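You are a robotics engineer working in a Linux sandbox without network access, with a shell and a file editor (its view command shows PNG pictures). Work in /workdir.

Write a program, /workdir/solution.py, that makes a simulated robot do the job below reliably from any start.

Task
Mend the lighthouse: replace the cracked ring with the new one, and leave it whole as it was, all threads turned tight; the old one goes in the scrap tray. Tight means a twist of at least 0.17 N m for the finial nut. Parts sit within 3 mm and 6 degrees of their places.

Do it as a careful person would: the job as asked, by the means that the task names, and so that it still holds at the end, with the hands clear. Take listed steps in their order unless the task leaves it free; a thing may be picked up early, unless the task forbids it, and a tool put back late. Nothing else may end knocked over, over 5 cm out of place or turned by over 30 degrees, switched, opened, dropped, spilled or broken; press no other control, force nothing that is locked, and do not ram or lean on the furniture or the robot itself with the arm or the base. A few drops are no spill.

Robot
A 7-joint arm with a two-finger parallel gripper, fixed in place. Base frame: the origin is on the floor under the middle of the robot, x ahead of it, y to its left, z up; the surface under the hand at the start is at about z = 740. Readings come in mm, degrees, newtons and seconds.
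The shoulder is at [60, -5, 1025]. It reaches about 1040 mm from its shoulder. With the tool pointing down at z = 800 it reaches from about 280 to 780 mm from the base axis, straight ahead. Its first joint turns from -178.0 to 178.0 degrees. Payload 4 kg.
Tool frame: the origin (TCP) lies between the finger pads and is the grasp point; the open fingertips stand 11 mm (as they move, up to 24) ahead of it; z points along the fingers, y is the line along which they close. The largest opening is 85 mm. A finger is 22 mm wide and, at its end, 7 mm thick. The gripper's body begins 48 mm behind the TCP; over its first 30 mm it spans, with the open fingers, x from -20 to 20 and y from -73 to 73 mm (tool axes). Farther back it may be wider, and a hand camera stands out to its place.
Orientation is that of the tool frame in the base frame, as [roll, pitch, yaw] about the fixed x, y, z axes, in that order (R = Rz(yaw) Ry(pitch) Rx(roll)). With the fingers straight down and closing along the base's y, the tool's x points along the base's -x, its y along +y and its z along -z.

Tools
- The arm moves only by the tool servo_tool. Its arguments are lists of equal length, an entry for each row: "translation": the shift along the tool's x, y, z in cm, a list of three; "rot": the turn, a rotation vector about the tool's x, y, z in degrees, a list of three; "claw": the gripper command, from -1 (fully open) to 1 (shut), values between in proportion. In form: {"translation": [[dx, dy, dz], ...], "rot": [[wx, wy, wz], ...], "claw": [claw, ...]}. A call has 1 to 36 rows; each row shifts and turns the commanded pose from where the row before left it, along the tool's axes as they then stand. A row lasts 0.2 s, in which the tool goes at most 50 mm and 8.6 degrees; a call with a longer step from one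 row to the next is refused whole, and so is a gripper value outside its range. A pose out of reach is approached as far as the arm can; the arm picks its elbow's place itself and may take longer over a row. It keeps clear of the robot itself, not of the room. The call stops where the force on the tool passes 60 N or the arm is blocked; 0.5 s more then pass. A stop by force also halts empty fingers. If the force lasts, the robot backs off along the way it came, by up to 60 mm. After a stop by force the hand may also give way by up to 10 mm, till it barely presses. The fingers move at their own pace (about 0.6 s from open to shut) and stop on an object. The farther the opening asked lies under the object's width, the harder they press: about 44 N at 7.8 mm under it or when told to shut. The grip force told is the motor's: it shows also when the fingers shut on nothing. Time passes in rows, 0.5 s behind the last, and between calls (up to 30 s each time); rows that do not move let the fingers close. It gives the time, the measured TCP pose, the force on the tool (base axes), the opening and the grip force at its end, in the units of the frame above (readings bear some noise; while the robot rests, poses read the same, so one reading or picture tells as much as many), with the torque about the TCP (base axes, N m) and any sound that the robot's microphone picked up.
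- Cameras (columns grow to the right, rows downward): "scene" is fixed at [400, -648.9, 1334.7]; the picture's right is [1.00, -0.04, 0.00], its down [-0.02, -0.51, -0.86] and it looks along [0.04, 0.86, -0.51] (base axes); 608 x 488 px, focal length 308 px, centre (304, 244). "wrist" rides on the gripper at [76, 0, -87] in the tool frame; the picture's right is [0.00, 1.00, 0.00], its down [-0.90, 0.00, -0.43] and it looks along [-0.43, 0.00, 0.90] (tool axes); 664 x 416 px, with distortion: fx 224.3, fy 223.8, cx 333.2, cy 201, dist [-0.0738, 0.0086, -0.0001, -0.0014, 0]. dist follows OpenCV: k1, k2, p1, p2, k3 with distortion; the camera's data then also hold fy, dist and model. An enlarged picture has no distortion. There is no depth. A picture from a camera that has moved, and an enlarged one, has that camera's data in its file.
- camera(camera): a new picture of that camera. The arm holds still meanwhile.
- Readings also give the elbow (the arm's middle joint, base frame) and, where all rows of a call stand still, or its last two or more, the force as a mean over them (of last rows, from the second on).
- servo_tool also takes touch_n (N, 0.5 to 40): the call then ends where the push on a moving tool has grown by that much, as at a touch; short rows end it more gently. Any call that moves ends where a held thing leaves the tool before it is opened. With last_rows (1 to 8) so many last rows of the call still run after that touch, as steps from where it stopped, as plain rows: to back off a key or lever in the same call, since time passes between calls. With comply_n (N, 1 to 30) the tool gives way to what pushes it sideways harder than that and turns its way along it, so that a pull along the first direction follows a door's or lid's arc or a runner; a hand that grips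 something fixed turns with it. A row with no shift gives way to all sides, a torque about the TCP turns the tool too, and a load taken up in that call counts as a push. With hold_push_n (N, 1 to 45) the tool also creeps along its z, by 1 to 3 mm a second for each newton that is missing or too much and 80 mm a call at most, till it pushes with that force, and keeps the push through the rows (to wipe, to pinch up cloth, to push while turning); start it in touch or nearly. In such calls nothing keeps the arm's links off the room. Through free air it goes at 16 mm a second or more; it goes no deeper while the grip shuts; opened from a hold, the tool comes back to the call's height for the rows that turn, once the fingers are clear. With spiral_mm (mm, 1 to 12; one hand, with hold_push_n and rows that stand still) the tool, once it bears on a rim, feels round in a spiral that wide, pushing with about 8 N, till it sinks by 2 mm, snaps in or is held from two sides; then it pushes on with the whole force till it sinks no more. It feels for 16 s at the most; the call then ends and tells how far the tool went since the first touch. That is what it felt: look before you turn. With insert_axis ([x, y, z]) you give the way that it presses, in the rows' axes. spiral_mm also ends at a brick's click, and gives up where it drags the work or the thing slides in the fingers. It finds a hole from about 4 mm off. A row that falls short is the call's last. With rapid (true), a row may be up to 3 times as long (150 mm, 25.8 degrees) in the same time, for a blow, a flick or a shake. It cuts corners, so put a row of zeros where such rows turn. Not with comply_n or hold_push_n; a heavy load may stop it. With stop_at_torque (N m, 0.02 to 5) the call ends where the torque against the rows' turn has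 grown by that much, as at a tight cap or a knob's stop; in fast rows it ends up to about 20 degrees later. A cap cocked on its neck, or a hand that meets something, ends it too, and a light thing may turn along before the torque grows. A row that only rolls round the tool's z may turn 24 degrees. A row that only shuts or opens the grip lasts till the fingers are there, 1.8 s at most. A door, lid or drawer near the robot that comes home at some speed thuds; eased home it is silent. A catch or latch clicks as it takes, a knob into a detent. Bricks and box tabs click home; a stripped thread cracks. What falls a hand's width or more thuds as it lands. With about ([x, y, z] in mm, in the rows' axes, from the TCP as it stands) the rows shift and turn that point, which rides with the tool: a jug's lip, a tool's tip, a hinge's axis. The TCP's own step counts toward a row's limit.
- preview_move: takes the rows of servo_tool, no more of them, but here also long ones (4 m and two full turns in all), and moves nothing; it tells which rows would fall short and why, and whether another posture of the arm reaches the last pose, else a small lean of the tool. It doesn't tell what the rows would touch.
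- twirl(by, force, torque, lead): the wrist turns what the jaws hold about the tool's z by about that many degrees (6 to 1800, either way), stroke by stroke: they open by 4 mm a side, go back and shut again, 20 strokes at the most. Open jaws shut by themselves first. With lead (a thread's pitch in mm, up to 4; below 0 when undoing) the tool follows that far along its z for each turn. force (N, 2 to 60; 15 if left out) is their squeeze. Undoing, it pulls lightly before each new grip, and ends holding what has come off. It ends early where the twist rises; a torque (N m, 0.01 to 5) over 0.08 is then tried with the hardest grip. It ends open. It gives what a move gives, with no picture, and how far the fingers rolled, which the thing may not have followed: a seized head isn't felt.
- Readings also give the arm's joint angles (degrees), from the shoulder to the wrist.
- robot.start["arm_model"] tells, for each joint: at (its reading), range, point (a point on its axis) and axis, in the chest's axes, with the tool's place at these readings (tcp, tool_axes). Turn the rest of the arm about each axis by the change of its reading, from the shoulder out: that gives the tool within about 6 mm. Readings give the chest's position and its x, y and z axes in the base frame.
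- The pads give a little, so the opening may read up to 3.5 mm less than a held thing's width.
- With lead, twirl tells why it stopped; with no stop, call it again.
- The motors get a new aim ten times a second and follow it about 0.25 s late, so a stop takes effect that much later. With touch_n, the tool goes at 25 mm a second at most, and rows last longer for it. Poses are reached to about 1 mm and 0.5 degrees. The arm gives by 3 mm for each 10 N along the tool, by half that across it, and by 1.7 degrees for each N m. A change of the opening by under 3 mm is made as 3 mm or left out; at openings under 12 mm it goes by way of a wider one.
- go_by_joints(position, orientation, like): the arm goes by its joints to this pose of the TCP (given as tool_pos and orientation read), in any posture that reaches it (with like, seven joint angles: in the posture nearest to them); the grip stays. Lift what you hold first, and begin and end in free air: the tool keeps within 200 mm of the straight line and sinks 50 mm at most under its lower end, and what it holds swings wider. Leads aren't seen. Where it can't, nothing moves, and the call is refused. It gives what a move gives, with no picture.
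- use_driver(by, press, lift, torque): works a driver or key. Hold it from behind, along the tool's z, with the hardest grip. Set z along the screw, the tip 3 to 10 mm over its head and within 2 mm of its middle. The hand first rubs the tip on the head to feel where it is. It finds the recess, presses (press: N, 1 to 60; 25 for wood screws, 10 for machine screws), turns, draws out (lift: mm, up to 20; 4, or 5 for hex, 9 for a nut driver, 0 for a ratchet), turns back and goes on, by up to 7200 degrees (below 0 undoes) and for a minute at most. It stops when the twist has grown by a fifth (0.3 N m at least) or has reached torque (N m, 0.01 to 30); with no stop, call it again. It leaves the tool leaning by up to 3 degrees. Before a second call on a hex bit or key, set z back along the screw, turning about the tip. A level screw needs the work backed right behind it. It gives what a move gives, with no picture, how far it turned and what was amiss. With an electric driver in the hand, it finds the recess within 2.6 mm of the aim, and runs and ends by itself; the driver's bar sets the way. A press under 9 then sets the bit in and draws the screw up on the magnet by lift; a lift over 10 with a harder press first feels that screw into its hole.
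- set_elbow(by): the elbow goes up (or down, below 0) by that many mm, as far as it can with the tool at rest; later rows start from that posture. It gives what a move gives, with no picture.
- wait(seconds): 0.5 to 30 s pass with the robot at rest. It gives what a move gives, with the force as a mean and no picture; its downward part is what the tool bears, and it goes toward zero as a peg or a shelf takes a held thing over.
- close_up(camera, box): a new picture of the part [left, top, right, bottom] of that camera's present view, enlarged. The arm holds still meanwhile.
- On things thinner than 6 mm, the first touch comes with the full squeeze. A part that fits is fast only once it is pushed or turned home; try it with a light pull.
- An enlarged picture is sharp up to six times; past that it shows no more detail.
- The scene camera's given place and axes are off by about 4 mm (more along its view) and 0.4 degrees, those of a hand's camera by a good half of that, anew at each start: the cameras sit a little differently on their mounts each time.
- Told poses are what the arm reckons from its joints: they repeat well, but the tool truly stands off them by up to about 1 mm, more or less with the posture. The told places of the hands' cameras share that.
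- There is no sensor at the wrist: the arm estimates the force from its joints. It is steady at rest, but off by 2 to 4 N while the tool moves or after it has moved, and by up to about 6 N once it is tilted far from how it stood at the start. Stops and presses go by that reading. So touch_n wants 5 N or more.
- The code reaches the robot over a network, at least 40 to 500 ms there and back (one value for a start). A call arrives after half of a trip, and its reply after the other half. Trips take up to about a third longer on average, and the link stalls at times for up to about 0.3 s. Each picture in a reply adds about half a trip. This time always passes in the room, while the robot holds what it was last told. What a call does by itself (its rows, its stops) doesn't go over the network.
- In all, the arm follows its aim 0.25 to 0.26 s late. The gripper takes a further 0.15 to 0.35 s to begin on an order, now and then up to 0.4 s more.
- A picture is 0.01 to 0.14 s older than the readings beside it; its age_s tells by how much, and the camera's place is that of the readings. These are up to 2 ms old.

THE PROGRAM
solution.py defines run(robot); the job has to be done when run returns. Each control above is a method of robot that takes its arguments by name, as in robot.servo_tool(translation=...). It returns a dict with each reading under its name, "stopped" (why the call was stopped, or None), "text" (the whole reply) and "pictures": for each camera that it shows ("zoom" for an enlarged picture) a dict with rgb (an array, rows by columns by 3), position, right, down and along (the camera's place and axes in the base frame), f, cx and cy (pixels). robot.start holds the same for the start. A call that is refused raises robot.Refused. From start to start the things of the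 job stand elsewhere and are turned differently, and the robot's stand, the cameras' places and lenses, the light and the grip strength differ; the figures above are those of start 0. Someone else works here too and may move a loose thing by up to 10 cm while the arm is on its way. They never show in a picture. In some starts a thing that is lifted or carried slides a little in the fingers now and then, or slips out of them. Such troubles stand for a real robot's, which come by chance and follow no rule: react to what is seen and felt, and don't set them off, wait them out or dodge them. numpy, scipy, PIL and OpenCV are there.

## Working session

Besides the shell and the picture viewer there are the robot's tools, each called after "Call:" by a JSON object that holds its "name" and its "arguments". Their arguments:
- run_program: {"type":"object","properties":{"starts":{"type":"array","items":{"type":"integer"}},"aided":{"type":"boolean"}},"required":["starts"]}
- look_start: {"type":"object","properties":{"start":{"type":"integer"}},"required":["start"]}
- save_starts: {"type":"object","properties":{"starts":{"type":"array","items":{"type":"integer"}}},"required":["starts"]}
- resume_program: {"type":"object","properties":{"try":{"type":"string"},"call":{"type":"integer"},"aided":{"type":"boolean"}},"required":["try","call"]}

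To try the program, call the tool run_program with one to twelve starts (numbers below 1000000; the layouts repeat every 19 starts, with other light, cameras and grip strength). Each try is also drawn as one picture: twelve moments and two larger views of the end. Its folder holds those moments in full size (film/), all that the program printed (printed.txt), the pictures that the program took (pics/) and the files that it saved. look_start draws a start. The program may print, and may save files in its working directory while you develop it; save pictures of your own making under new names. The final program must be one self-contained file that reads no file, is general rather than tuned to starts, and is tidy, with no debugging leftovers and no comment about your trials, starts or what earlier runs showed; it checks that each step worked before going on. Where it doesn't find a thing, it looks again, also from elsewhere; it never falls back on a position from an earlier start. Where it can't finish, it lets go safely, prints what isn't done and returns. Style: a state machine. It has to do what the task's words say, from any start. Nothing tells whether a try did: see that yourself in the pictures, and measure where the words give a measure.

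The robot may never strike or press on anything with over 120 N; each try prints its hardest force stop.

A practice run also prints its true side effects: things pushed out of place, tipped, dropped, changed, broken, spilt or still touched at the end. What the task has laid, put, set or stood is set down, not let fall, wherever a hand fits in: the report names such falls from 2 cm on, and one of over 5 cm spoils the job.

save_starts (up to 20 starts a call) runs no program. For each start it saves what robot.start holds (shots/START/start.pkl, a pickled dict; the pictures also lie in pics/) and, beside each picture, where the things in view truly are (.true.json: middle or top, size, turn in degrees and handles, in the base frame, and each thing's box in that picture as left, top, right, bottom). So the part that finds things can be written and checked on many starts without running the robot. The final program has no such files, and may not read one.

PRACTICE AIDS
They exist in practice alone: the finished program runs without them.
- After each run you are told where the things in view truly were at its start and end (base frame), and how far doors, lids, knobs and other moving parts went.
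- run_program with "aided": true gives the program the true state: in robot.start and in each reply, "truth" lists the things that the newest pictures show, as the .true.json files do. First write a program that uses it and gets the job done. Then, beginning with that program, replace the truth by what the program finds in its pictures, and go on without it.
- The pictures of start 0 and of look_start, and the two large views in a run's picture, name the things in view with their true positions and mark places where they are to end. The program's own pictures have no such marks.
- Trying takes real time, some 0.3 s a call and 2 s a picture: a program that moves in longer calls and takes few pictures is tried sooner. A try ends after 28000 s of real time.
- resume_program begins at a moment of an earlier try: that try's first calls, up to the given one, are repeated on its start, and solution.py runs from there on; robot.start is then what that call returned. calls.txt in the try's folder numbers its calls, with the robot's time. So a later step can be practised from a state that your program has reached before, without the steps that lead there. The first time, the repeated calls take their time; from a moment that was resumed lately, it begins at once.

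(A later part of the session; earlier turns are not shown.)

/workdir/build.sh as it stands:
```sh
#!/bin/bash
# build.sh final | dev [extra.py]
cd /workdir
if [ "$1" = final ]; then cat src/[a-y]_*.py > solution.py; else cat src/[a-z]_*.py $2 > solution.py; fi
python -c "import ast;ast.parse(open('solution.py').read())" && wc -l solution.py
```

```bash
cd /workdir && cat runs/033_start220/printed.txt
```

```text
w 15 grip 30 roll 5: Tz 0.04 0.33 0.22 open 0.09 held 0.24 give 0.7 nut -24.0
w 15 grip 30 roll 5: Tz 0.04 0.15 -0.01 open -0.05 held 0.20 give 0.7 nut -25.0
w 15 grip 30 roll 5: Tz -0.08 0.13 -0.02 open -0.05 held 0.18 give 0.1 nut -25.0
w 0 grip 34 roll 5: Tz -0.06 0.11 -0.03 open -0.05 held 0.16 give 0.1 nut -25.0
w 0 grip 34 roll 5: Tz -0.08 0.15 0.01 open -0.12 held 0.27 give 0.3 nut -25.0
w 0 grip 34 roll 5: Tz -0.06 0.10 0.04 open -0.04 held 0.14 give 0.2 nut -25.0
w 0 grip 34 roll -6: Tz 0.01 -0.30 -0.19 open -0.17 held -0.13 give -0.2 nut -25.0
w 0 grip 34 roll -6: Tz -0.23 -0.34 -0.13 open -0.08 held -0.26 give -0.8 nut -24.0
w 0 grip 34 roll -6: Tz -0.04 -0.24 -0.15 open -0.01 held -0.23 give -0.5 nut -19.0
w 0 grip 33 roll -6: Tz -0.07 -0.23 -0.06 open 0.00 held -0.23 give -0.2 nut -13.0
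w 0 grip 33 roll -6: Tz 0.04 -0.11 0.05 open 0.05 held -0.16 give -0.7 nut -7.0
w 0 grip 34 roll -6: Tz 0.02 -0.04 0.08 open 0.12 held -0.16 give -0.1 nut -1.0
w 0 grip 34 roll -6: Tz 0.06 -0.03 0.06 open 0.05 held -0.08 give -0.1 nut 5.0
w 0 grip 34 roll -6: Tz -0.02 0.08 0.13 open 0.16 held -0.08 give -0.1 nut 11.0
w 0 grip 34 roll 6: Tz -0.18 0.00 -0.10 open -0.12 held 0.12 give 0.1 nut 5.0
w 0 grip 34 roll 6: Tz -0.13 -0.12 -0.27 open -0.21 held 0.09 give 0.1 nut -1.0
w 0 grip 34 roll 6: Tz -0.18 -0.07 -0.14 open -0.19 held 0.12 give 0.2 nut -5.0
w 0 grip 33 roll 6: Tz -0.17 0.11 0.07 open -0.10 held 0.21 give 0.2 nut -9.0
w 0 grip 34 roll 6: Tz -0.16 0.23 0.09 open -0.03 held 0.26 give 0.3 nut -13.0
w 0 grip 34 roll 6: Tz -0.09 0.23 0.14 open -0.17 held 0.40 give 0.9 nut -17.0
w 0 grip 34 roll 6: Tz -0.23 0.10 -0.05 open -0.18 held 0.28 give 0.8 nut -21.0
w 0 grip 34 roll 6: Tz -0.23 0.00 -0.18 open -0.22 held 0.22 give 0.7 nut -22.0
w 0 grip 34 roll 6: Tz -0.13 -0.01 -0.06 open -0.17 held 0.16 give 0.4 nut -22.0
w 0 grip 34 roll 6: Tz -0.19 0.02 -0.02 open -0.11 held 0.13 give 0.1 nut -22.0
w 0 grip 34 roll 6: Tz -0.06 0.35 0.15 open 0.04 held 0.31 give 0.3 nut -23.0
w 0 grip 34 roll 6: Tz 0.08 0.28 0.17 open 0.07 held 0.21 give 0.2 nut -23.0
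w 0 grip 34 roll 24: Tz -0.02 0.09 -0.10 open -0.17 held 0.26 give 0.7 nut -24.0
w 0 grip 34 roll 24: Tz -0.12 0.16 0.08 open -0.06 held 0.22 give 0.2 nut -25.0
w 0 grip 34 roll 24: Tz -0.03 0.25 0.11 open 0.04 held 0.21 give 0.2 nut -26.0
```

```bash
cd /workdir && ./build.sh final && cmp solution.py final_030.py && wc -l src/*.py && grep -n "def tighten" -A70 src/h_job.py
```

```text
1782 solution.py
  147 src/a_geometry.py
  341 src/b_vision.py
   74 src/c_kit.py
  228 src/d_arm.py
  130 src/e_find.py
  103 src/f_site.py
  213 src/g_hand.py
  546 src/h_job.py
  121 src/z_dev.py
 1903 total
484:    def tighten(self):
485-        """Run the nut down until it stops twice over, then lean on it with the hardest grip."""
486-        arm, stops = self.arm, 0
487-        for _ in range(8):
488-            rise = self.reach_nut()
489-            if stops >= 2 and rise < 3:
490-                break
491-            rolled, why = arm.twirl(by=1800, force=40, lead=THREAD_PITCH, torque=0.3)
492-            stops = (stops + 1 if abs(rolled) < 60 else 1) if "twist" in why else 0
493-        else:
494-            raise Trouble("it does not come down tight")
495-        if not arm.grip(self.nut.width, self.nut.squeeze):
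496-            raise Trouble("the fingers did not close on it")
497-        arm.move(arm.aim[0], turn(-15 * UP) @ arm.aim[1], speed=15)
498-        self.tight = True
499-        arm.open_to(self.nut.width + SPARE_OPENING)
500-        arm.shift(45 * UP, speed=60)
501-        return State.DECIDE
502-
503-    # ---- ending
504-
505-    def inspect(self):
506-        """See that the tower is as high as it was, and that the cracked ring is in the tray."""
507-        crown = self.site.seat(self.roof)
508-        seen, support = fit_pose(CROWN, crown, self.two_views(CROWN.middle(crown), 80), lean=1)
509-        if support < BORNE_OUT or abs(seen.foot[2] - crown.foot[2]) > 6:
510-            raise Trouble("the tower's top is not where it was")
511-        self.part = self.old
512-        self.locate_tray()
513-        pose = self.see(RING, self.old.pose, (4, 4, 1), 3, slide=24)
514-        if pose is None or not self.site.tray_holds(RING.middle(pose), 15):
515-            self.scrapped = False
516-            return self.lose(self.site.tray)
517-        print("The new ring is in, the nut is tight, and the cracked ring is in the scrap tray.")
518-        return State.DONE
519-
520-    def give_up(self):
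521-        """Put down what is held, draw the hand clear, and say what is left to do."""
522-        for step in (self.set_aside, self.put_down_here):
523-            try:
524-                if self.hold:
525-                    step()
526-            except Trouble as trouble:
527-                print(f"letting go of the {self.part.name}: {trouble}")
528-                self.hold = self.hold if self.arm.least_width else None
529-        try:
530-            self.arm.open_to(max(self.arm.width, 45))
531-            self.arm.rise_to(BENCH_HEIGHT + 280, speed=60)
532-        except Trouble as trouble:
533-            print(f"drawing back: {trouble}")
534-        undone = [f"the {part.name} is not on the tower" for part in self.goal if part not in self.stack]
535-        undone += ["the cracked ring is not in the scrap tray"] * (not self.scrapped)
536-        undone += ["the nut is not known to be tight"] * (not self.tight)
537-        print("Not done: " + "; ".join(undone or ["the last look did not bear the work out"]) + ".")
538-        return State.DONE
539-
540-    def put_down_here(self):
541-        self.arm.feel_down(BENCH_HEIGHT, BENCH_HEIGHT)
542-        self.let_go(self.part.width + SPARE_OPENING)
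543-
544-
545-def run(robot):
546-    Mender(robot).run()
```

```bash
cd /workdir && cat src/d_arm.py && cat probe.py
```

```text
# ------------------------------------------------------------------------------- the arm

class Trouble(Exception):
    """A step did not work; the message says how."""


class Slipped(Trouble):
    """The part has left the fingers."""


class FellShort(Trouble):
    """The arm did not bring the hand to its pose."""


class Chain:
    """The arm's joints, for judging how easily it reaches a pose of the hand."""

    def __init__(self, start):
        model = start["arm_model"]
        chest, origin = np.array(start["chest axes"]).T, np.array(start["chest position"])
        self.rest, self.limits = np.array(model["at"]), np.array(model["range"])
        self.points = np.array(model["point"]) @ chest.T + origin
        self.hinges = unit(np.array(model["axis"]) @ chest.T)
        self.tcp = chest @ model["tcp"] + origin
        self.axes = chest @ np.array(model["tool_axes"]).T
        self.shoulder = self.points[1]

    def outward(self, point):
        return bearing(point - self.shoulder)

    def _forward(self, angles):
        rotation, shift, points, hinges = np.eye(3), np.zeros(3), [], []
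        for point, hinge, angle in zip(self.points, self.hinges, angles - self.rest):
            points.append(rotation @ point + shift)
            hinges.append(rotation @ hinge)
            rotation = rotation @ turn(hinge * angle)
            shift = points[-1] - rotation @ point
        return rotation @ self.tcp + shift, rotation @ self.axes, np.array(points), np.array(hinges)

    def posture(self, tcp, axes):
        """Joint angles with the elbow up, and the degrees left to a joint's limit or a straight wrist."""
        outward = self.outward(tcp - 300 * axes[:, 2])
        angles = np.array([outward, 25, 0, 90, 0, 65, wrap(heading_of(axes) - outward)])
        for _ in range(30):
            at, facing, points, hinges = self._forward(angles)
            miss = np.r_[(tcp - at) / 300, np.radians(rotvec(axes @ facing.T)), -np.radians(angles[2])]
            if np.abs(miss).max() < 2e-3:
                angles = wrap(angles)
                return angles, min(*(angles - self.limits[:, 0]), *(self.limits[:, 1] - angles), angles[5])
            slopes = np.vstack([np.cross(hinges, at - points).T / 300, hinges.T, np.eye(7)[2]])
            step = np.linalg.solve(slopes.T @ slopes + 1e-3 * np.eye(7), slopes.T @ miss)
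            angles = angles + np.degrees(step * min(1, 0.3 / np.abs(step).max()))
        return wrap(angles), -90.0


class Arm:
    """Moves, grips and pictures, in the base frame."""

    def __init__(self, robot):
        self.robot = robot
        self.reading = robot.start
        self.chain = Chain(robot.start)
        wrist, scene = (robot.start["pictures"][camera] for camera in ("wrist", "scene"))
        bench_point = at_height(self.tcp, BENCH_HEIGHT)
        self.gains = white_balance(wrist, bench_point)
        self.first_view = View(wrist, self.gains, robot.start)
        self.room_view = View(scene, white_balance(scene, bench_point))
        self.mount = np.zeros(6)
        self.opening = self.width
        self.least_width = 0.0
        self.aim = self.tcp, self.axes

    @property
    def tcp(self):
        return np.array(self.reading["tool_pos"], float)

    @property
    def axes(self):
        return Rotation.from_euler("xyz", self.reading["orientation"], degrees=True).as_matrix()

    @property
    def width(self):
        return float(self.reading["width"])

    @property
    def joints(self):
        return np.array(self.reading["joint angles"], float)

    @property
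    def twisted(self):
        """Whether the arm is rolled over, so that straight moves would run it into a joint's limit."""
        joints = self.joints
        return (joints[1] < 0 and abs(joints[2]) > 45) or abs(joints[4]) > 100

    def _call(self, control, **arguments):
        try:
            reply = getattr(self.robot, control)(**arguments)
        except self.robot.Refused as refusal:
            raise Trouble(f"{control} was refused: {refusal}") from None
        if "tool_pos" in reply:
            self.reading = reply
        return reply

    def _check_hold(self):
        if self.least_width and (self.width < self.least_width or self.reading["grip_force"] < 4):
            self.least_width = 0.0
            self.aim = self.tcp, self.axes
            raise Slipped("it slipped out of the fingers")

    def _rows(self, rows, **options):
        claw = float(np.clip(1 - 2 * self.opening / 85, -1, 1))
        shifts, turns = np.array(rows).transpose(1, 0, 2)
        return self._call("servo_tool", translation=(shifts / 10).tolist(), rot=turns.tolist(),
                          claw=[claw] * len(rows), **options)["stopped"]

    def move(self, tcp, axes=None, speed=150.0, touch=None, laps=0):
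        """Go straight to the pose. With touch (N), stop at a touch and tell if there was one."""
        start, facing = self.aim
        end = tcp, facing if axes is None else axes
        swing = 36 * np.linalg.norm(rotvec(facing.T @ glide(self.aim, end, 36, laps)[1][1]))
        count = int(max(np.linalg.norm(tcp - start) / (0.2 * speed), swing / min(7, speed / 10))) + 1
        poses = glide(self.aim, end, count, laps)
        rows = [((b - a) @ before, rotvec(before.T @ after))
                for (a, before), (b, after) in zip(poses, poses[1:])]
        for first in range(0, count, 36):
            stopped = self._rows(rows[first:first + 36], **({"touch_n": touch} if touch else {}))
            if stopped and touch and "as much as was asked" in stopped:
                way = unit(tcp - start)
                self.aim = start + way * ((self.tcp - start) @ way), end[1]
                self._check_hold()
                return True
            self._arrive(poses[min(first + 36, count)], stopped)
        return False

    def _arrive(self, pose, stopped):
        self._check_hold()
        short = np.linalg.norm(self.tcp - pose[0]) > 6 or np.linalg.norm(rotvec(pose[1].T @ self.axes)) > 4
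        self.aim = (self.tcp, self.axes) if stopped or short else pose
        if stopped and "force" in stopped:
            raise Trouble(stopped)
        if stopped or short:
            raise FellShort(stopped or "the hand fell short of its pose")

    def shift(self, by, **options):
        return self.move(self.aim[0] + by, **options)

    def rise_to(self, height, speed=150.0):
        if height > self.aim[0][2] + 1:
            self.move(at_height(self.aim[0], height), speed=speed)

    def trim_aim(self):
        """In free air: go on from the measured place, if touches have left the aim away from it."""
        if np.linalg.norm(self.aim[0] - self.tcp) > 1.5:
            self.aim = self.tcp, self.aim[1]

    def settle(self, point_in_tool, target, within=0.35):
        """Nudge the hand until a point that rides with it is at the target."""
        for _ in range(6):
            miss = target - self.tcp - self.axes @ point_in_tool
            if np.linalg.norm(miss * [1, 1, 0.5]) < within:
                return
            self.shift(0.7 * miss)

    def feel_down(self, expected, lowest, touch=6.0):
        """Go down until the hand is borne, and tell if it was; an early touch has to repeat."""
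        before = np.inf
        while self.move(at_height(self.aim[0], lowest), speed=15, touch=touch):
            if self.tcp[2] < expected + 1.5 or self.tcp[2] > before - 1.0:
                return True
            before = self.tcp[2]
        return False

    def laps_to(self, tcp, axes):
        """The whole turns to add to the hand's yaw, so that its last joint stays within its range."""
        change = self.chain.posture(tcp, axes)[0] - self.joints
        yaw = wrap(heading_of(axes) - heading_of(self.axes))
        return round((change[6] + self.chain.outward(tcp) - self.chain.outward(self.tcp) - yaw) / 360)

    def raise_elbow(self):
        if abs(self.joints[2]) > 20:
            self._call("set_elbow", by=300)
            self._check_hold()
            self.aim = self.tcp, self.axes

    def swing(self, tcp, axes):
        """Go by the joints, in free air, and end with the elbow up."""
        reply = self._call("go_by_joints", position=tcp.tolist(),
                           orientation=Rotation.from_matrix(axes).as_euler("xyz", degrees=True).tolist(),
                           like=self.chain.posture(tcp, axes)[0].tolist())
        self._arrive((tcp, axes), reply["stopped"])

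    def open_to(self, opening):
        self.least_width = 0.0
        self.opening = min(opening, 85.0)
        self._rows(np.zeros((1, 2, 3)))

    def grip(self, width, squeeze):
        """Close on something of about this width, and tell if it is there."""
        self.open_to(width - squeeze - 2)
        if width - 5.5 < self.width < width + 2.5 and self.reading["grip_force"] > 8:
            self.least_width = self.opening + 1
        return self.least_width > 0

    def twirl(self, **arguments):
        """Gives the degrees that the fingers rolled, and why they stopped."""
        self.least_width = 0.0
        reply = self._call("twirl", **arguments)
        self.opening = self.width
        self.aim = self.tcp, self.axes
        return reply.get("fingers rolled", 0.0), reply["stopped"] or ""

    def look(self):
        picture = self._call("camera", camera="wrist")["pictures"]["wrist"]
        return View(picture, self.gains, self.reading).corrected(self.mount)

    def look_closely(self, point, size):
        """An enlarged wrist picture that shows at least size across, round the point."""
        view = self.first_view
        tcp, axes, _ = view.hand
        point = tcp + axes @ ((point - self.tcp) @ self.axes)
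        middle, half = view.project(point), max(size / 2 * view.pixels_per_mm(point), 24)
        box = np.clip([middle - half, middle + half + 1], 0, view.rgb.shape[1::-1]).astype(int)
        if np.any(box[1] - box[0] < 16):
            raise Trouble("the place is out of the camera's view")
        picture = self._call("close_up", camera="wrist", box=box.ravel().tolist())["pictures"]["zoom"]
        return View(picture, self.gains, self.reading).corrected(self.mount)


import numpy as np
from scipy.spatial.transform import Rotation as R
def run(robot):
    r = robot.camera(camera='wrist')
    def nut(r): return [t for t in r['truth'] if t['name'] == 'finial nut'][0]
    c = np.array(nut(r)['centre'], float); r = robot.wait(seconds=0.5)
    yaw = r['orientation'][2]
    r = robot.go_by_joints(position=[c[0], c[1], 1040], orientation=[180, 0, yaw], like=r['joint angles'])
    claw = lambda w: 1 - 2 * w / 85
    def step(d, n, w, rot=0):
        A = R.from_euler('xyz', r['orientation'], degrees=True).as_matrix()
        return robot.servo_tool(translation=[(np.array(d) @ A / 10 / n).tolist()] * n, rot=[[0, 0, rot / n]] * n, claw=[claw(w)] * n)
    r = step([0, 0, 0], 1, 42)
    t = np.array([c[0], c[1], 957.0])
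    r = step(t + [0, 0, 15] - r['tool_pos'], 8, 42)
    r = step(t - r['tool_pos'], 5, 42)
    for _ in range(3): r = step(0.7 * (t - r['tool_pos']), 1, 42)
    def rest(w, n=3): return robot.servo_tool(translation=[[0, 0, 0]] * n, rot=[[0, 0, 0]] * n, claw=[claw(w)] * n)
    def trial(w, by):
        nonlocal r
        r = rest(w, 1); g = r['grip_force']; t0 = r['ft_torque'][2]
        n = int(abs(by) / 3) + 1
        r = step([0, 0, 0], n, w, by); t1 = r['ft_torque'][2]; y1 = r['orientation'][2]
        r = rest(w); t2 = r['ft_torque'][2]
        r = rest(36, 1); t3 = r['ft_torque'][2]; y3 = r['orientation'][2]
        print('w %d grip %.0f roll %d: Tz %.2f %.2f %.2f open %.2f held %.2f give %.1f nut %s' % (w, g, by, t0, t1, t2, t3, t1 - t3, y1 - y3, nut(robot.camera(camera='wrist'))['yaw']))
    for _ in range(3): trial(15, 5)
    for _ in range(3): trial(0, 5)
    for _ in range(8): trial(0, -6)
    r = step([0, 0, 0], 4, 36, -24)
    for _ in range(12): trial(0, 6)
    r = step([0, 0, 0], 8, 36, -48)
    for _ in range(3): trial(0, 24)
    r = step([0, 0, 50], 4, 42)
```

```bash
cd /workdir && sed -n 1,485p src/h_job.py
```

```text
# ------------------------------------------------------------------------------- the job

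State = Enum("State", "SURVEY CALIBRATE FIND_TRAY DECIDE UNSCREW LIFT_OFF SET_ASIDE FIND PICK_UP "
                      "SCRAP THREAD START_NUT TIGHTEN INSPECT GIVE_UP DONE")
TRIES = 5           # of one step with one part
BORNE_OUT = 0.5     # the share of a shape's edges that a picture has to show
COLOURED = 0.22     # and how well its colours have to fit
MOST_ASKEW = 10.0   # a part that has swung farther in the fingers is set down and taken anew


class Mender(Mover):
    """The state machine: each state is a method that does one step and names the next."""

    def __init__(self, robot):
        super().__init__(robot)
        self.goal = list(self.parts[1:])
        self.crown = None           # the roof's foot, as first seen
        self.release = None         # the tilt at which to set the held part down
        self.scrapped = False
        self.tight = False
        self.shunned = []           # spots where setting down did not work
        self.tried = []             # the hand's axes in grips that did not work
        self.troubles = Counter()
        self.state = State.SURVEY

    def run(self):
        for _ in range(200):
            if self.state is State.DONE:
                break
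            try:
                self.state = getattr(self, self.state.name.lower())()
            except Trouble as trouble:
                self.state = self.after(trouble)
        else:
            self.give_up()

    @property
    def attempt(self):
        return self.troubles[self.state, self.part]

    def after(self, trouble):
        """The state to go on with when a step has not worked."""
        print(f"{self.state.name.lower()}, {self.part.name if self.part else 'tower'}: {trouble}")
        self.troubles[self.state, self.part] += 1
        state, at_rod = self.state, self.state in (State.THREAD, State.START_NUT)
        if isinstance(trouble, Slipped):
            state = self.lose(self.arm.tcp)
        elif (at_rod or state in (State.PICK_UP, State.SET_ASIDE, State.SCRAP)) and not self.hold:
            state = self.lose(self.part.pose.foot)
        elif state is State.PICK_UP or (at_rod and (self.attempt % 2 == 0 or self.askew() > MOST_ASKEW)):
            state = State.SET_ASIDE
        elif state is State.CALIBRATE:
            state = State.SURVEY
        return state if self.attempt < TRIES else State.GIVE_UP

    def lose(self, place):
        """Note that the part is no longer to be had at this place; the glass goes with its gallery."""
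        self.leave_stack()
        self.hold = self.part.pose = self.part.heading = None
        self.part.lost_at = place
        if self.part is self.gallery:
            self.glass.lost_at = place
        return State.FIND

    def leave_stack(self):
        while self.part in self.stack:
            self.stack.pop().pose = None

    # ---- getting to know the bench

    def survey(self):
        """Find the tower by its stripes, and make sure of it from above."""
        arm = self.arm
        arm.mount, views = np.zeros(6), [arm.room_view, arm.first_view]
        if self.troubles:
            way = arm.chain.outward(arm.first_view.hand[0]) + (0, 35, -35, 70, -70)[self.troubles.total() % 5]
            high = at_height(arm.chain.shoulder + 380 * level(way), BENCH_HEIGHT + 400)
            arm.swing(high, hand_axes(way, 30))
            views = [arm.look()]
        for guess in tower_guesses(views, arm.chain.shoulder, BENCH_HEIGHT):
            self.site, crown = Site(guess), upright(guess + self.roof.seat * UP)
            self.overlook(crown.foot)
            view = arm.look_closely(CROWN.middle(crown), 150)
            crown, support = fit_pose(CROWN, best_shift(CROWN, crown, view, 50, 2), [view], lean=0.5)
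            if support > BORNE_OUT and CROWN.colour_match(crown, view) > COLOURED:
                self.crown = at_height(crown.foot, guess[2] + self.roof.seat)
                return State.CALIBRATE
        raise Trouble("it is not in view")

    def calibrate(self):
        """Measure the tower's top from all round, which also tells how the camera sits."""
        arm, top = self.arm, self.crown + 25 * UP
        self.site = Site(self.crown - self.roof.seat * UP)
        outward, side = arm.chain.outward(top), np.copysign(1, arm.joints[6])
        close, wide = [arm.look_closely(top, 90)], [arm.first_view, arm.look()]
        for way, tilt, aside in (120, 0, 0), (ROD_YAW, ROD_TILT, 0), (0, 0, 110), (0, 0, -110), (-120, 0, 0):
            axes = hand_axes(outward + side * way, tilt)
            self.travel(top + 80 * UP + aside * axes[:, 1], axes)
            close.append(arm.look_closely(top, 80))
            wide.append(arm.look())
        crown, mount, support = calibrate(close, self.crown)
        if support < 0.6:
            raise Trouble("the views of its top do not agree")
        self.crown, arm.mount = crown, mount
        self.site = Site(crown - self.roof.seat * UP)
        for view in wide:
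            self.site.note(view.corrected(mount))
        return State.FIND_TRAY

    def find_tray(self):
        """Find the tray; the hand will work from the tower's other side, where the bench is free."""
        self.locate_tray()
        outward = self.arm.chain.outward(self.site.foot)
        tray_side = (self.site.tray - self.site.foot) @ level(outward + 90)
        self.rod_heading = outward + np.copysign(ROD_YAW, tray_side)
        return State.DECIDE

    def locate_tray(self):
        """Look for the tray where it was, then round the tower, until it is seen from close by."""
        site = self.site
        places = [site.foot if site.tray is None else site.tray]
        places += list(site.foot + 200 * level(self.arm.chain.outward(site.foot) + np.array([90, -90, 180])))
        for _ in range(8):
            if not places:
                break
            place = places.pop(0)
            self.overlook(place)
            middle, way, merit = tray_in(self.look_around(), place, 330)
            if merit > 0.33 and level_distance(middle, place) > 40:
                places.insert(0, middle)
            elif merit > 0.33:
                site.tray, site.tray_bearing, _ = tray_in(self.arm.look_closely(middle, 200), middle, 15)
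                return
        raise Trouble("the scrap tray is not in view")

    def decide(self):
        """Choose the part to work on from what is on the rod."""
        for part in self.parts:
            aboard = part is self.glass and self.gallery not in self.stack
            if part.pose is None and part not in self.stack and not aboard:
                self.part = part
                return State.FIND
        if self.stack != self.goal[:len(self.stack)]:
            self.part = self.gallery if self.stack[-1] is self.glass else self.stack[-1]
            return State.UNSCREW if self.part is self.nut else State.LIFT_OFF
        if not self.scrapped or self.stack != self.goal:
            self.part = self.goal[len(self.stack)] if self.scrapped else self.old
            return State.PICK_UP
        self.part = self.nut
        return State.INSPECT if self.tight else State.TIGHTEN

    # ---- seeing parts

    def see(self, shape, pose, shift, lean=0.01, slide=0, rises=(0,)):
        """Measure a shape near the pose, or over it by one of the rises; None if it is not there."""
        view = self.arm.look_closely(shape.middle(pose), 2 * shape.radius + 2 * slide + 28)
        pose, support = fit_near(shape, pose, view, shift, lean, slide, rises)
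        return pose if support > BORNE_OUT and shape.colour_match(pose, view) > COLOURED else None

    def see_hold(self):
        """Measure how the part sits in the fingers, where it may have slid or swung; tell if it shows."""
        arm, part, expected = self.arm, self.part, self.held_pose()
        view = arm.look_closely(part.shape.middle(expected), part.width + 34)
        play = 0.7 if part is self.nut else 3
        pose, support = fit_near(part.shape, expected, view, (play, play, 3), 2, int(play), (0, -4, -8))
        if support < 0.7 and part is not self.nut:
            swung = fit_near(part.shape, expected, view, shift=(3, 3, 3), lean=4, slide=9,
                             rises=(0, -6, -12, -18), swings=range(-36, 37, 12))
            pose, support = best_of([(pose, support), swung])
        if support > BORNE_OUT:
            self.hold = pose.moved(arm.axes.T, -arm.tcp @ arm.axes)
            release, _ = release_tilt(part, upright_at(self.hold.axis))
            self.release = self.release if release is None else release
        return support > BORNE_OUT

    def askew(self):
        """How far the held part is turned from the way that the rod needs it."""
        return angle_between(self.hold.axis, up_in_tool(self.part.tilt))

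    def see_loose(self, part):
        flat = min(part.pose.lean, 180 - part.pose.lean) < 0.1
        return self.see(part.shape, part.pose, (4, 4, 0.01 if flat else 0.5), 0.01 if flat else 2, slide=12)

    def rod_pose(self, part):
        """The hand's pose for holding the part on its seat, and the part's pose in it."""
        axes = hand_axes(self.rod_heading, part.tilt)
        hold = hold_for(part, part.tilt, [part.tilt])[0]
        return self.site.seat(part).foot - axes @ hold.foot, axes, hold

    def see_seated(self, part):
        """The part's pose if it is on the rod, on or just over its seat."""
        seat = self.site.seat(part)
        if part is self.nut:
            return self.see(NUT, seat, (0.6, 0.6, 2), rises=(-2, 0, 2, 4, 6, 8))
        pose = self.see(part.shape.threaded(), seat, (2, 2, 3), 1, slide=3)
        seated = pose and level_distance(pose.foot, seat.foot) < 3.5 and abs(pose.foot[2] - seat.foot[2]) < 8
        return pose if seated else None

    def check_seat(self, part):
        """Look from over the rod, and enter the part in the stack if it is there."""
        tcp, axes, _ = self.rod_pose(part)
        self.travel(at_height(tcp, max(tcp[2] + 45, self.site.rod_tip[2] + 30)), axes)
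        pose = self.see_seated(part)
        if pose:
            self.stack.append(part)
            if part is self.gallery and self.see_seated(self.glass):
                self.stack.append(self.glass)
        return pose is not None

    def find(self):
        """Look for the part on the rod, round where it was last seen, and then farther off."""
        site, part = self.site, self.part
        self.arm.open_to(part.width + SPARE_OPENING)
        last = site.foot if part.lost_at is None else at_height(part.lost_at, site.height)
        if part.lost_at is not None and level_distance(last, site.foot) < 60 and self.check_seat(part):
            return State.DECIDE
        ways = self.arm.chain.outward(site.foot) + 25 * self.attempt + np.array([180, -90, 90, 0])
        places = [last, *sorted(site.foot + 180 * level(ways), key=lambda place: level_distance(place, last)),
                  *(site.foot + 380 * level(ways[:3]))]
        guesses, refuted = [], []
        for place in places:
            try:
                self.overlook(place)
            except Trouble:
                continue
            guesses += self.guesses_near(place, last)
            guesses = [entry for entry in guesses if all(level_distance(entry[0], p) > 25 for p in refuted)]
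            if not guesses:
                continue
            pose = self.examine(favourite(guesses))
            if pose:
                part.pose = pose
                return State.DECIDE
            refuted.append(favourite(guesses))
        raise Trouble("it is not in view")

    def guesses_near(self, place, last):
        site, part, view = self.site, self.part, self.look_around()
        cells = grid(place, 360, 4).reshape(-1, 3)
        in_reach = level_distance(cells, self.arm.chain.shoulder) < 800
        free = in_reach & (level_distance(cells, site.foot) > 38)
        for other in self.loose():
            free &= level_distance(cells, other.shape.middle(other.pose)) > other.shape.radius + 5
        return [(guess, merit * np.exp(-level_distance(guess, last) / 800))
                for guess, merit in part_guesses(part.shape, view, cells[free])]

    def examine(self, place):
        """The part's pose from two views of the place, or None if it is not there."""
        site, shape = self.site, self.part.shape
        try:
            views = self.two_views(place + 15 * UP, 140)
        except Trouble:
            return None
        pose, support = any_pose(shape, place, views)
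        if support < 0.68 or min(shape.colour_match(pose, view) for view in views) < COLOURED:
            return None
        middle, axis = shape.middle(pose), pose.axis
        twins = [other for other in self.loose() if other.shape is shape]
        if any(level_distance(shape.middle(twin.pose), middle) < 25 for twin in twins):
            return None
        if shape is GLASS and axis[2] < 0:
            axis = -axis
        if abs(axis[2]) > np.cos(np.radians(6)):
            axis = UP * np.sign(axis[2])
        floor = site.height + TRAY_FLOOR * site.tray_holds(middle)
        resting = shape.resting(at_height(middle, floor), axis)
        return resting if shape.middle(resting)[2] > middle[2] - 4 else shape.centred(middle, axis)

    # ---- taking the tower apart

    def close_on(self, tcp, hold, pose):
        """Come down round the part with open fingers, and grip it."""
        arm, part = self.arm, self.part
        if arm.feel_down(tcp[2], tcp[2], touch=8) and arm.tcp[2] > tcp[2] + 2.5:
            arm.shift(40 * UP)
            raise Trouble("the fingers met something on their way down")
        arm.settle(np.zeros(3), at_height(tcp, max(tcp[2], arm.tcp[2] - 0.5)), within=0.5)
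        in_tool = Pose((pose.foot - arm.tcp) @ arm.axes * [1, 0, 1], hold.axis)
        if not arm.grip(part.width, part.squeeze):
            arm.open_to(part.width + SPARE_OPENING)
            arm.shift(40 * UP)
            raise Trouble("the fingers did not close on it")
        self.hold = in_tool

    def reach_nut(self):
        """Bring the open fingers round the nut, in line with the rod; gives the nut's height."""
        arm = self.arm
        tcp, axes, hold = self.rod_pose(self.nut)
        arm.open_to(self.nut.width + SPARE_OPENING)
        if level_distance(arm.tcp, tcp) > 3 or arm.tcp[2] > tcp[2] + 15:
            self.travel(tcp + 40 * UP, axes)
            arm.feel_down(tcp[2] + 6, tcp[2] + 6, touch=8)
        arm.move(at_height(tcp, arm.aim[0][2]), hand_axes(heading_of(arm.axes)), speed=15)
        pose = self.see_seated(self.nut)
        if pose is None:
            raise Slipped("it is not on the rod")
        rise = pose.foot[2] - self.site.seat(self.nut).foot[2]
        arm.settle(np.zeros(3), tcp + max(rise, 0) * UP)
        return rise

    def unscrew(self):
        arm = self.arm
        for _ in range(7):
            self.reach_nut()
            arm.twirl(by=-1800, force=40, lead=-THREAD_PITCH)
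            if arm.width < self.nut.width + 3 and arm.grip(self.nut.width, self.nut.squeeze):
                self.hold, self.release = self.rod_pose(self.nut)[2], 0.0
                return self.draw_off()
        raise Trouble("it does not come off its thread")

    def lift_off(self):
        arm, part = self.arm, self.part
        tcp, axes, hold = self.rod_pose(part)
        arm.open_to(part.width + SPARE_OPENING)
        self.travel(tcp + 45 * UP, axes)
        pose = self.see_seated(part)
        if pose is None:
            raise Trouble("it is not on its seat")
        pose = upright(at_height(pose.foot, self.site.seat(part).foot[2]))
        tcp = pose.foot - axes @ hold.foot
        arm.move(tcp + 14 * UP, speed=60)
        self.close_on(tcp, hold, pose)
        self.release = part.tilt
        return self.draw_off()

    def draw_off(self):
        """Lift the held part straight off the rod; let go of it again if it sticks."""
        arm = self.arm
        clear = arm.aim[0] + (self.site.rod_tip[2] + 18 - self.held_pose().foot[2]) * UP
        if all(arm.move(clear, speed=25, touch=12) for _ in range(3)):
            self.let_go(self.part.width + SPARE_OPENING)
            raise Trouble("it sticks on the rod")
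        self.leave_stack()
        return State.SCRAP if self.part is self.old else State.SET_ASIDE

    def let_go(self, opening):
        self.part.pose, self.part.heading, self.hold = self.held_pose(), heading_of(self.arm.axes), None
        self.arm.open_to(opening)
        self.arm.shift(45 * UP, speed=60)

    def set_down(self, place, opening):
        """Lower the held part until it is borne at the place, let go, and see that it stands there."""
        arm, part = self.arm, self.part
        if self.attempt:
            self.see_hold()
        tcp, axes = self.plan_release(place, self.release, opening)
        self.travel(tcp + 50 * UP, axes)
        arm.move(tcp + 38 * UP, speed=60)
        borne = arm.feel_down(tcp[2], tcp[2] - 8)
        if not borne or arm.tcp[2] > tcp[2] + 10:
            arm.shift(45 * UP, speed=60)
            raise Trouble("something is in the way" if borne else "nothing bears it")
        self.let_go(opening)
        standing = part.pose.lean < 60
        part.pose = part.shape.resting(at_height(part.shape.middle(part.pose), place[2]),
                                       UP if standing else part.pose.axis)
        pose = self.see_loose(part)
        part.pose = pose or part.pose
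        return pose is not None

    def set_aside(self):
        if self.attempt:
            self.look_around()
        spot = self.free_spot(self.shunned)
        self.shunned.append(spot)
        seen = self.set_down(spot, self.part.width + SPARE_OPENING)
        self.shunned.pop()
        self.look_around()
        return State.DECIDE if seen else self.lose(spot)

    def scrap(self):
        self.locate_tray()
        seen = self.set_down(self.site.tray + TRAY_FLOOR * UP, self.part.width + 7)
        self.locate_tray()
        self.scrapped = seen and self.site.tray_holds(RING.middle(self.old.pose), 20)
        return State.DECIDE if seen else self.lose(self.old.pose.foot)

    # ---- building it up again

    def pick_up(self):
        """Take a loose part; if it cannot be taken as the rod needs it, it is set down anew."""
        arm, part = self.arm, self.part
        laid_down = part.heading is not None or self.attempt >= 2
        if part is self.old and laid_down and self.site.tray_holds(RING.middle(part.pose), 20):
            self.scrapped = True
            return State.DECIDE
        tcp, axes, hold, self.release = self.plan_grip(part, self.tried)
        self.tried.append(axes)
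        arm.open_to(part.width + SPARE_OPENING)
        self.travel(tcp + 50 * UP, axes)
        pose = self.see_loose(part)
        if pose is None:
            raise Trouble("it is no longer where it was")
        part.pose, tcp = pose, pose.foot - axes @ hold.foot
        arm.move(at_height(tcp, arm.aim[0][2]))
        self.close_on(tcp, hold, pose)
        self.tried.clear()
        arm.shift(42 * UP, speed=60)
        if part is self.old:
            return State.SCRAP
        if self.askew() > 2:
            return State.SET_ASIDE
        return State.START_NUT if part is self.nut else State.THREAD

    def aim_at_rod(self):
        """Hold the part just short of the rod, and measure both from there; gives the rod's tip."""
        arm, part, site = self.arm, self.part, self.site
        axes = hand_axes(self.rod_heading, part.tilt)
        short = level(self.rod_heading) * (part.shape.radius + 22)
        self.travel(site.rod_tip + 18 * UP - short - axes @ self.hold.foot, axes)
        if not self.see_hold():
            raise Trouble("it does not show in the fingers")
        if self.askew() > MOST_ASKEW:
            raise Trouble("it has swung in the fingers")
        rod, view = upright(site.rod_tip - ROD_TIP.height * UP), arm.look_closely(site.rod_tip, 30)
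        rod = best_shift(ROD_TIP, rod, view, 3, 0.25)
        rod, support = fit_pose(ROD_TIP, rod, [view], shift=(1, 1, 0.01), lean=0.01, reach=0.6)
        if support > BORNE_OUT:
            site.foot = at_height(rod.foot, site.height)
        return site.rod_tip

    def stand_over(self, point):
        """Hold the part upright with its foot at the point."""
        arm = self.arm
        axes = turn_between(arm.aim[1] @ self.hold.axis, UP) @ arm.aim[1]
        tcp = point - axes @ self.hold.foot
        if level_distance(tcp, arm.tcp) > 8:
            arm.move(at_height(tcp, max(tcp[2], arm.aim[0][2])), axes, speed=60)
        arm.move(tcp, axes, speed=40)
        arm.settle(self.hold.foot, point)

    def lower_foot(self, expected, lowest):
        """Lower the held part by feel; gives the height of its foot where it is borne, or None."""
        above = self.arm.tcp[2] - self.held_pose().foot[2]
        borne = self.arm.feel_down(expected + above, lowest + above)
        return self.held_pose().foot[2] if borne else None

    def thread(self):
        """Put the held part over the rod and down on its seat."""
        arm, part = self.arm, self.part
        tip, seat = self.aim_at_rod(), self.site.seat(part).foot[2]
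        for offset in PROBES if self.attempt else PROBES[:4]:
            self.stand_over(tip + offset + 9 * UP)
            if self.lower_foot(tip[2], tip[2] - 10) is None:
                break
        else:
            arm.shift(18 * UP, speed=40)
            raise Trouble("its hole does not find the rod")
        height = self.lower_foot(seat, seat - 6)
        if height is None or height > seat + 9:
            self.stand_over(tip + 18 * UP)
            raise Trouble("it does not go down to its seat")
        self.let_go(part.width + SPARE_OPENING)
        if not self.check_seat(part):
            raise Slipped("it does not show on its seat")
        return State.DECIDE

    def start_nut(self):
        """Drop the nut's hole over the rod's tip, and give it the first half turn."""
        arm, tip = self.arm, self.aim_at_rod()
        self.stand_over(tip + 4.5 * arm.axes[:, 1] + 8 * UP)
        on_top = self.lower_foot(tip[2], tip[2] - 10)
        if on_top is None:
            arm.shift(25 * UP, speed=40)
            raise Trouble("it does not meet the rod")
        for offset in PROBES if self.attempt else PROBES[:4]:
            arm.shift(4 * UP, speed=40)
            self.stand_over(at_height(tip + offset, on_top + 4))
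            height = self.lower_foot(on_top - THREAD_LEAD_IN, on_top - THREAD_LEAD_IN - 4)
            if height is not None and height < on_top - THREAD_LEAD_IN / 2:
                break
        else:
            arm.shift(25 * UP, speed=40)
            raise Trouble("its hole does not find the rod")
        foot = self.held_pose().foot
        for _ in range(3):
            axes = turn(-40 * UP) @ arm.aim[1]
            foot = foot - (0.2 + THREAD_PITCH * 40 / 360) * UP
            arm.move(foot - axes @ self.hold.foot, axes)
        self.hold = None
        self.stack.append(self.nut)
        return State.TIGHTEN

    def tighten(self):
        """Run the nut down until it stops twice over, then lean on it with the hardest grip."""
```

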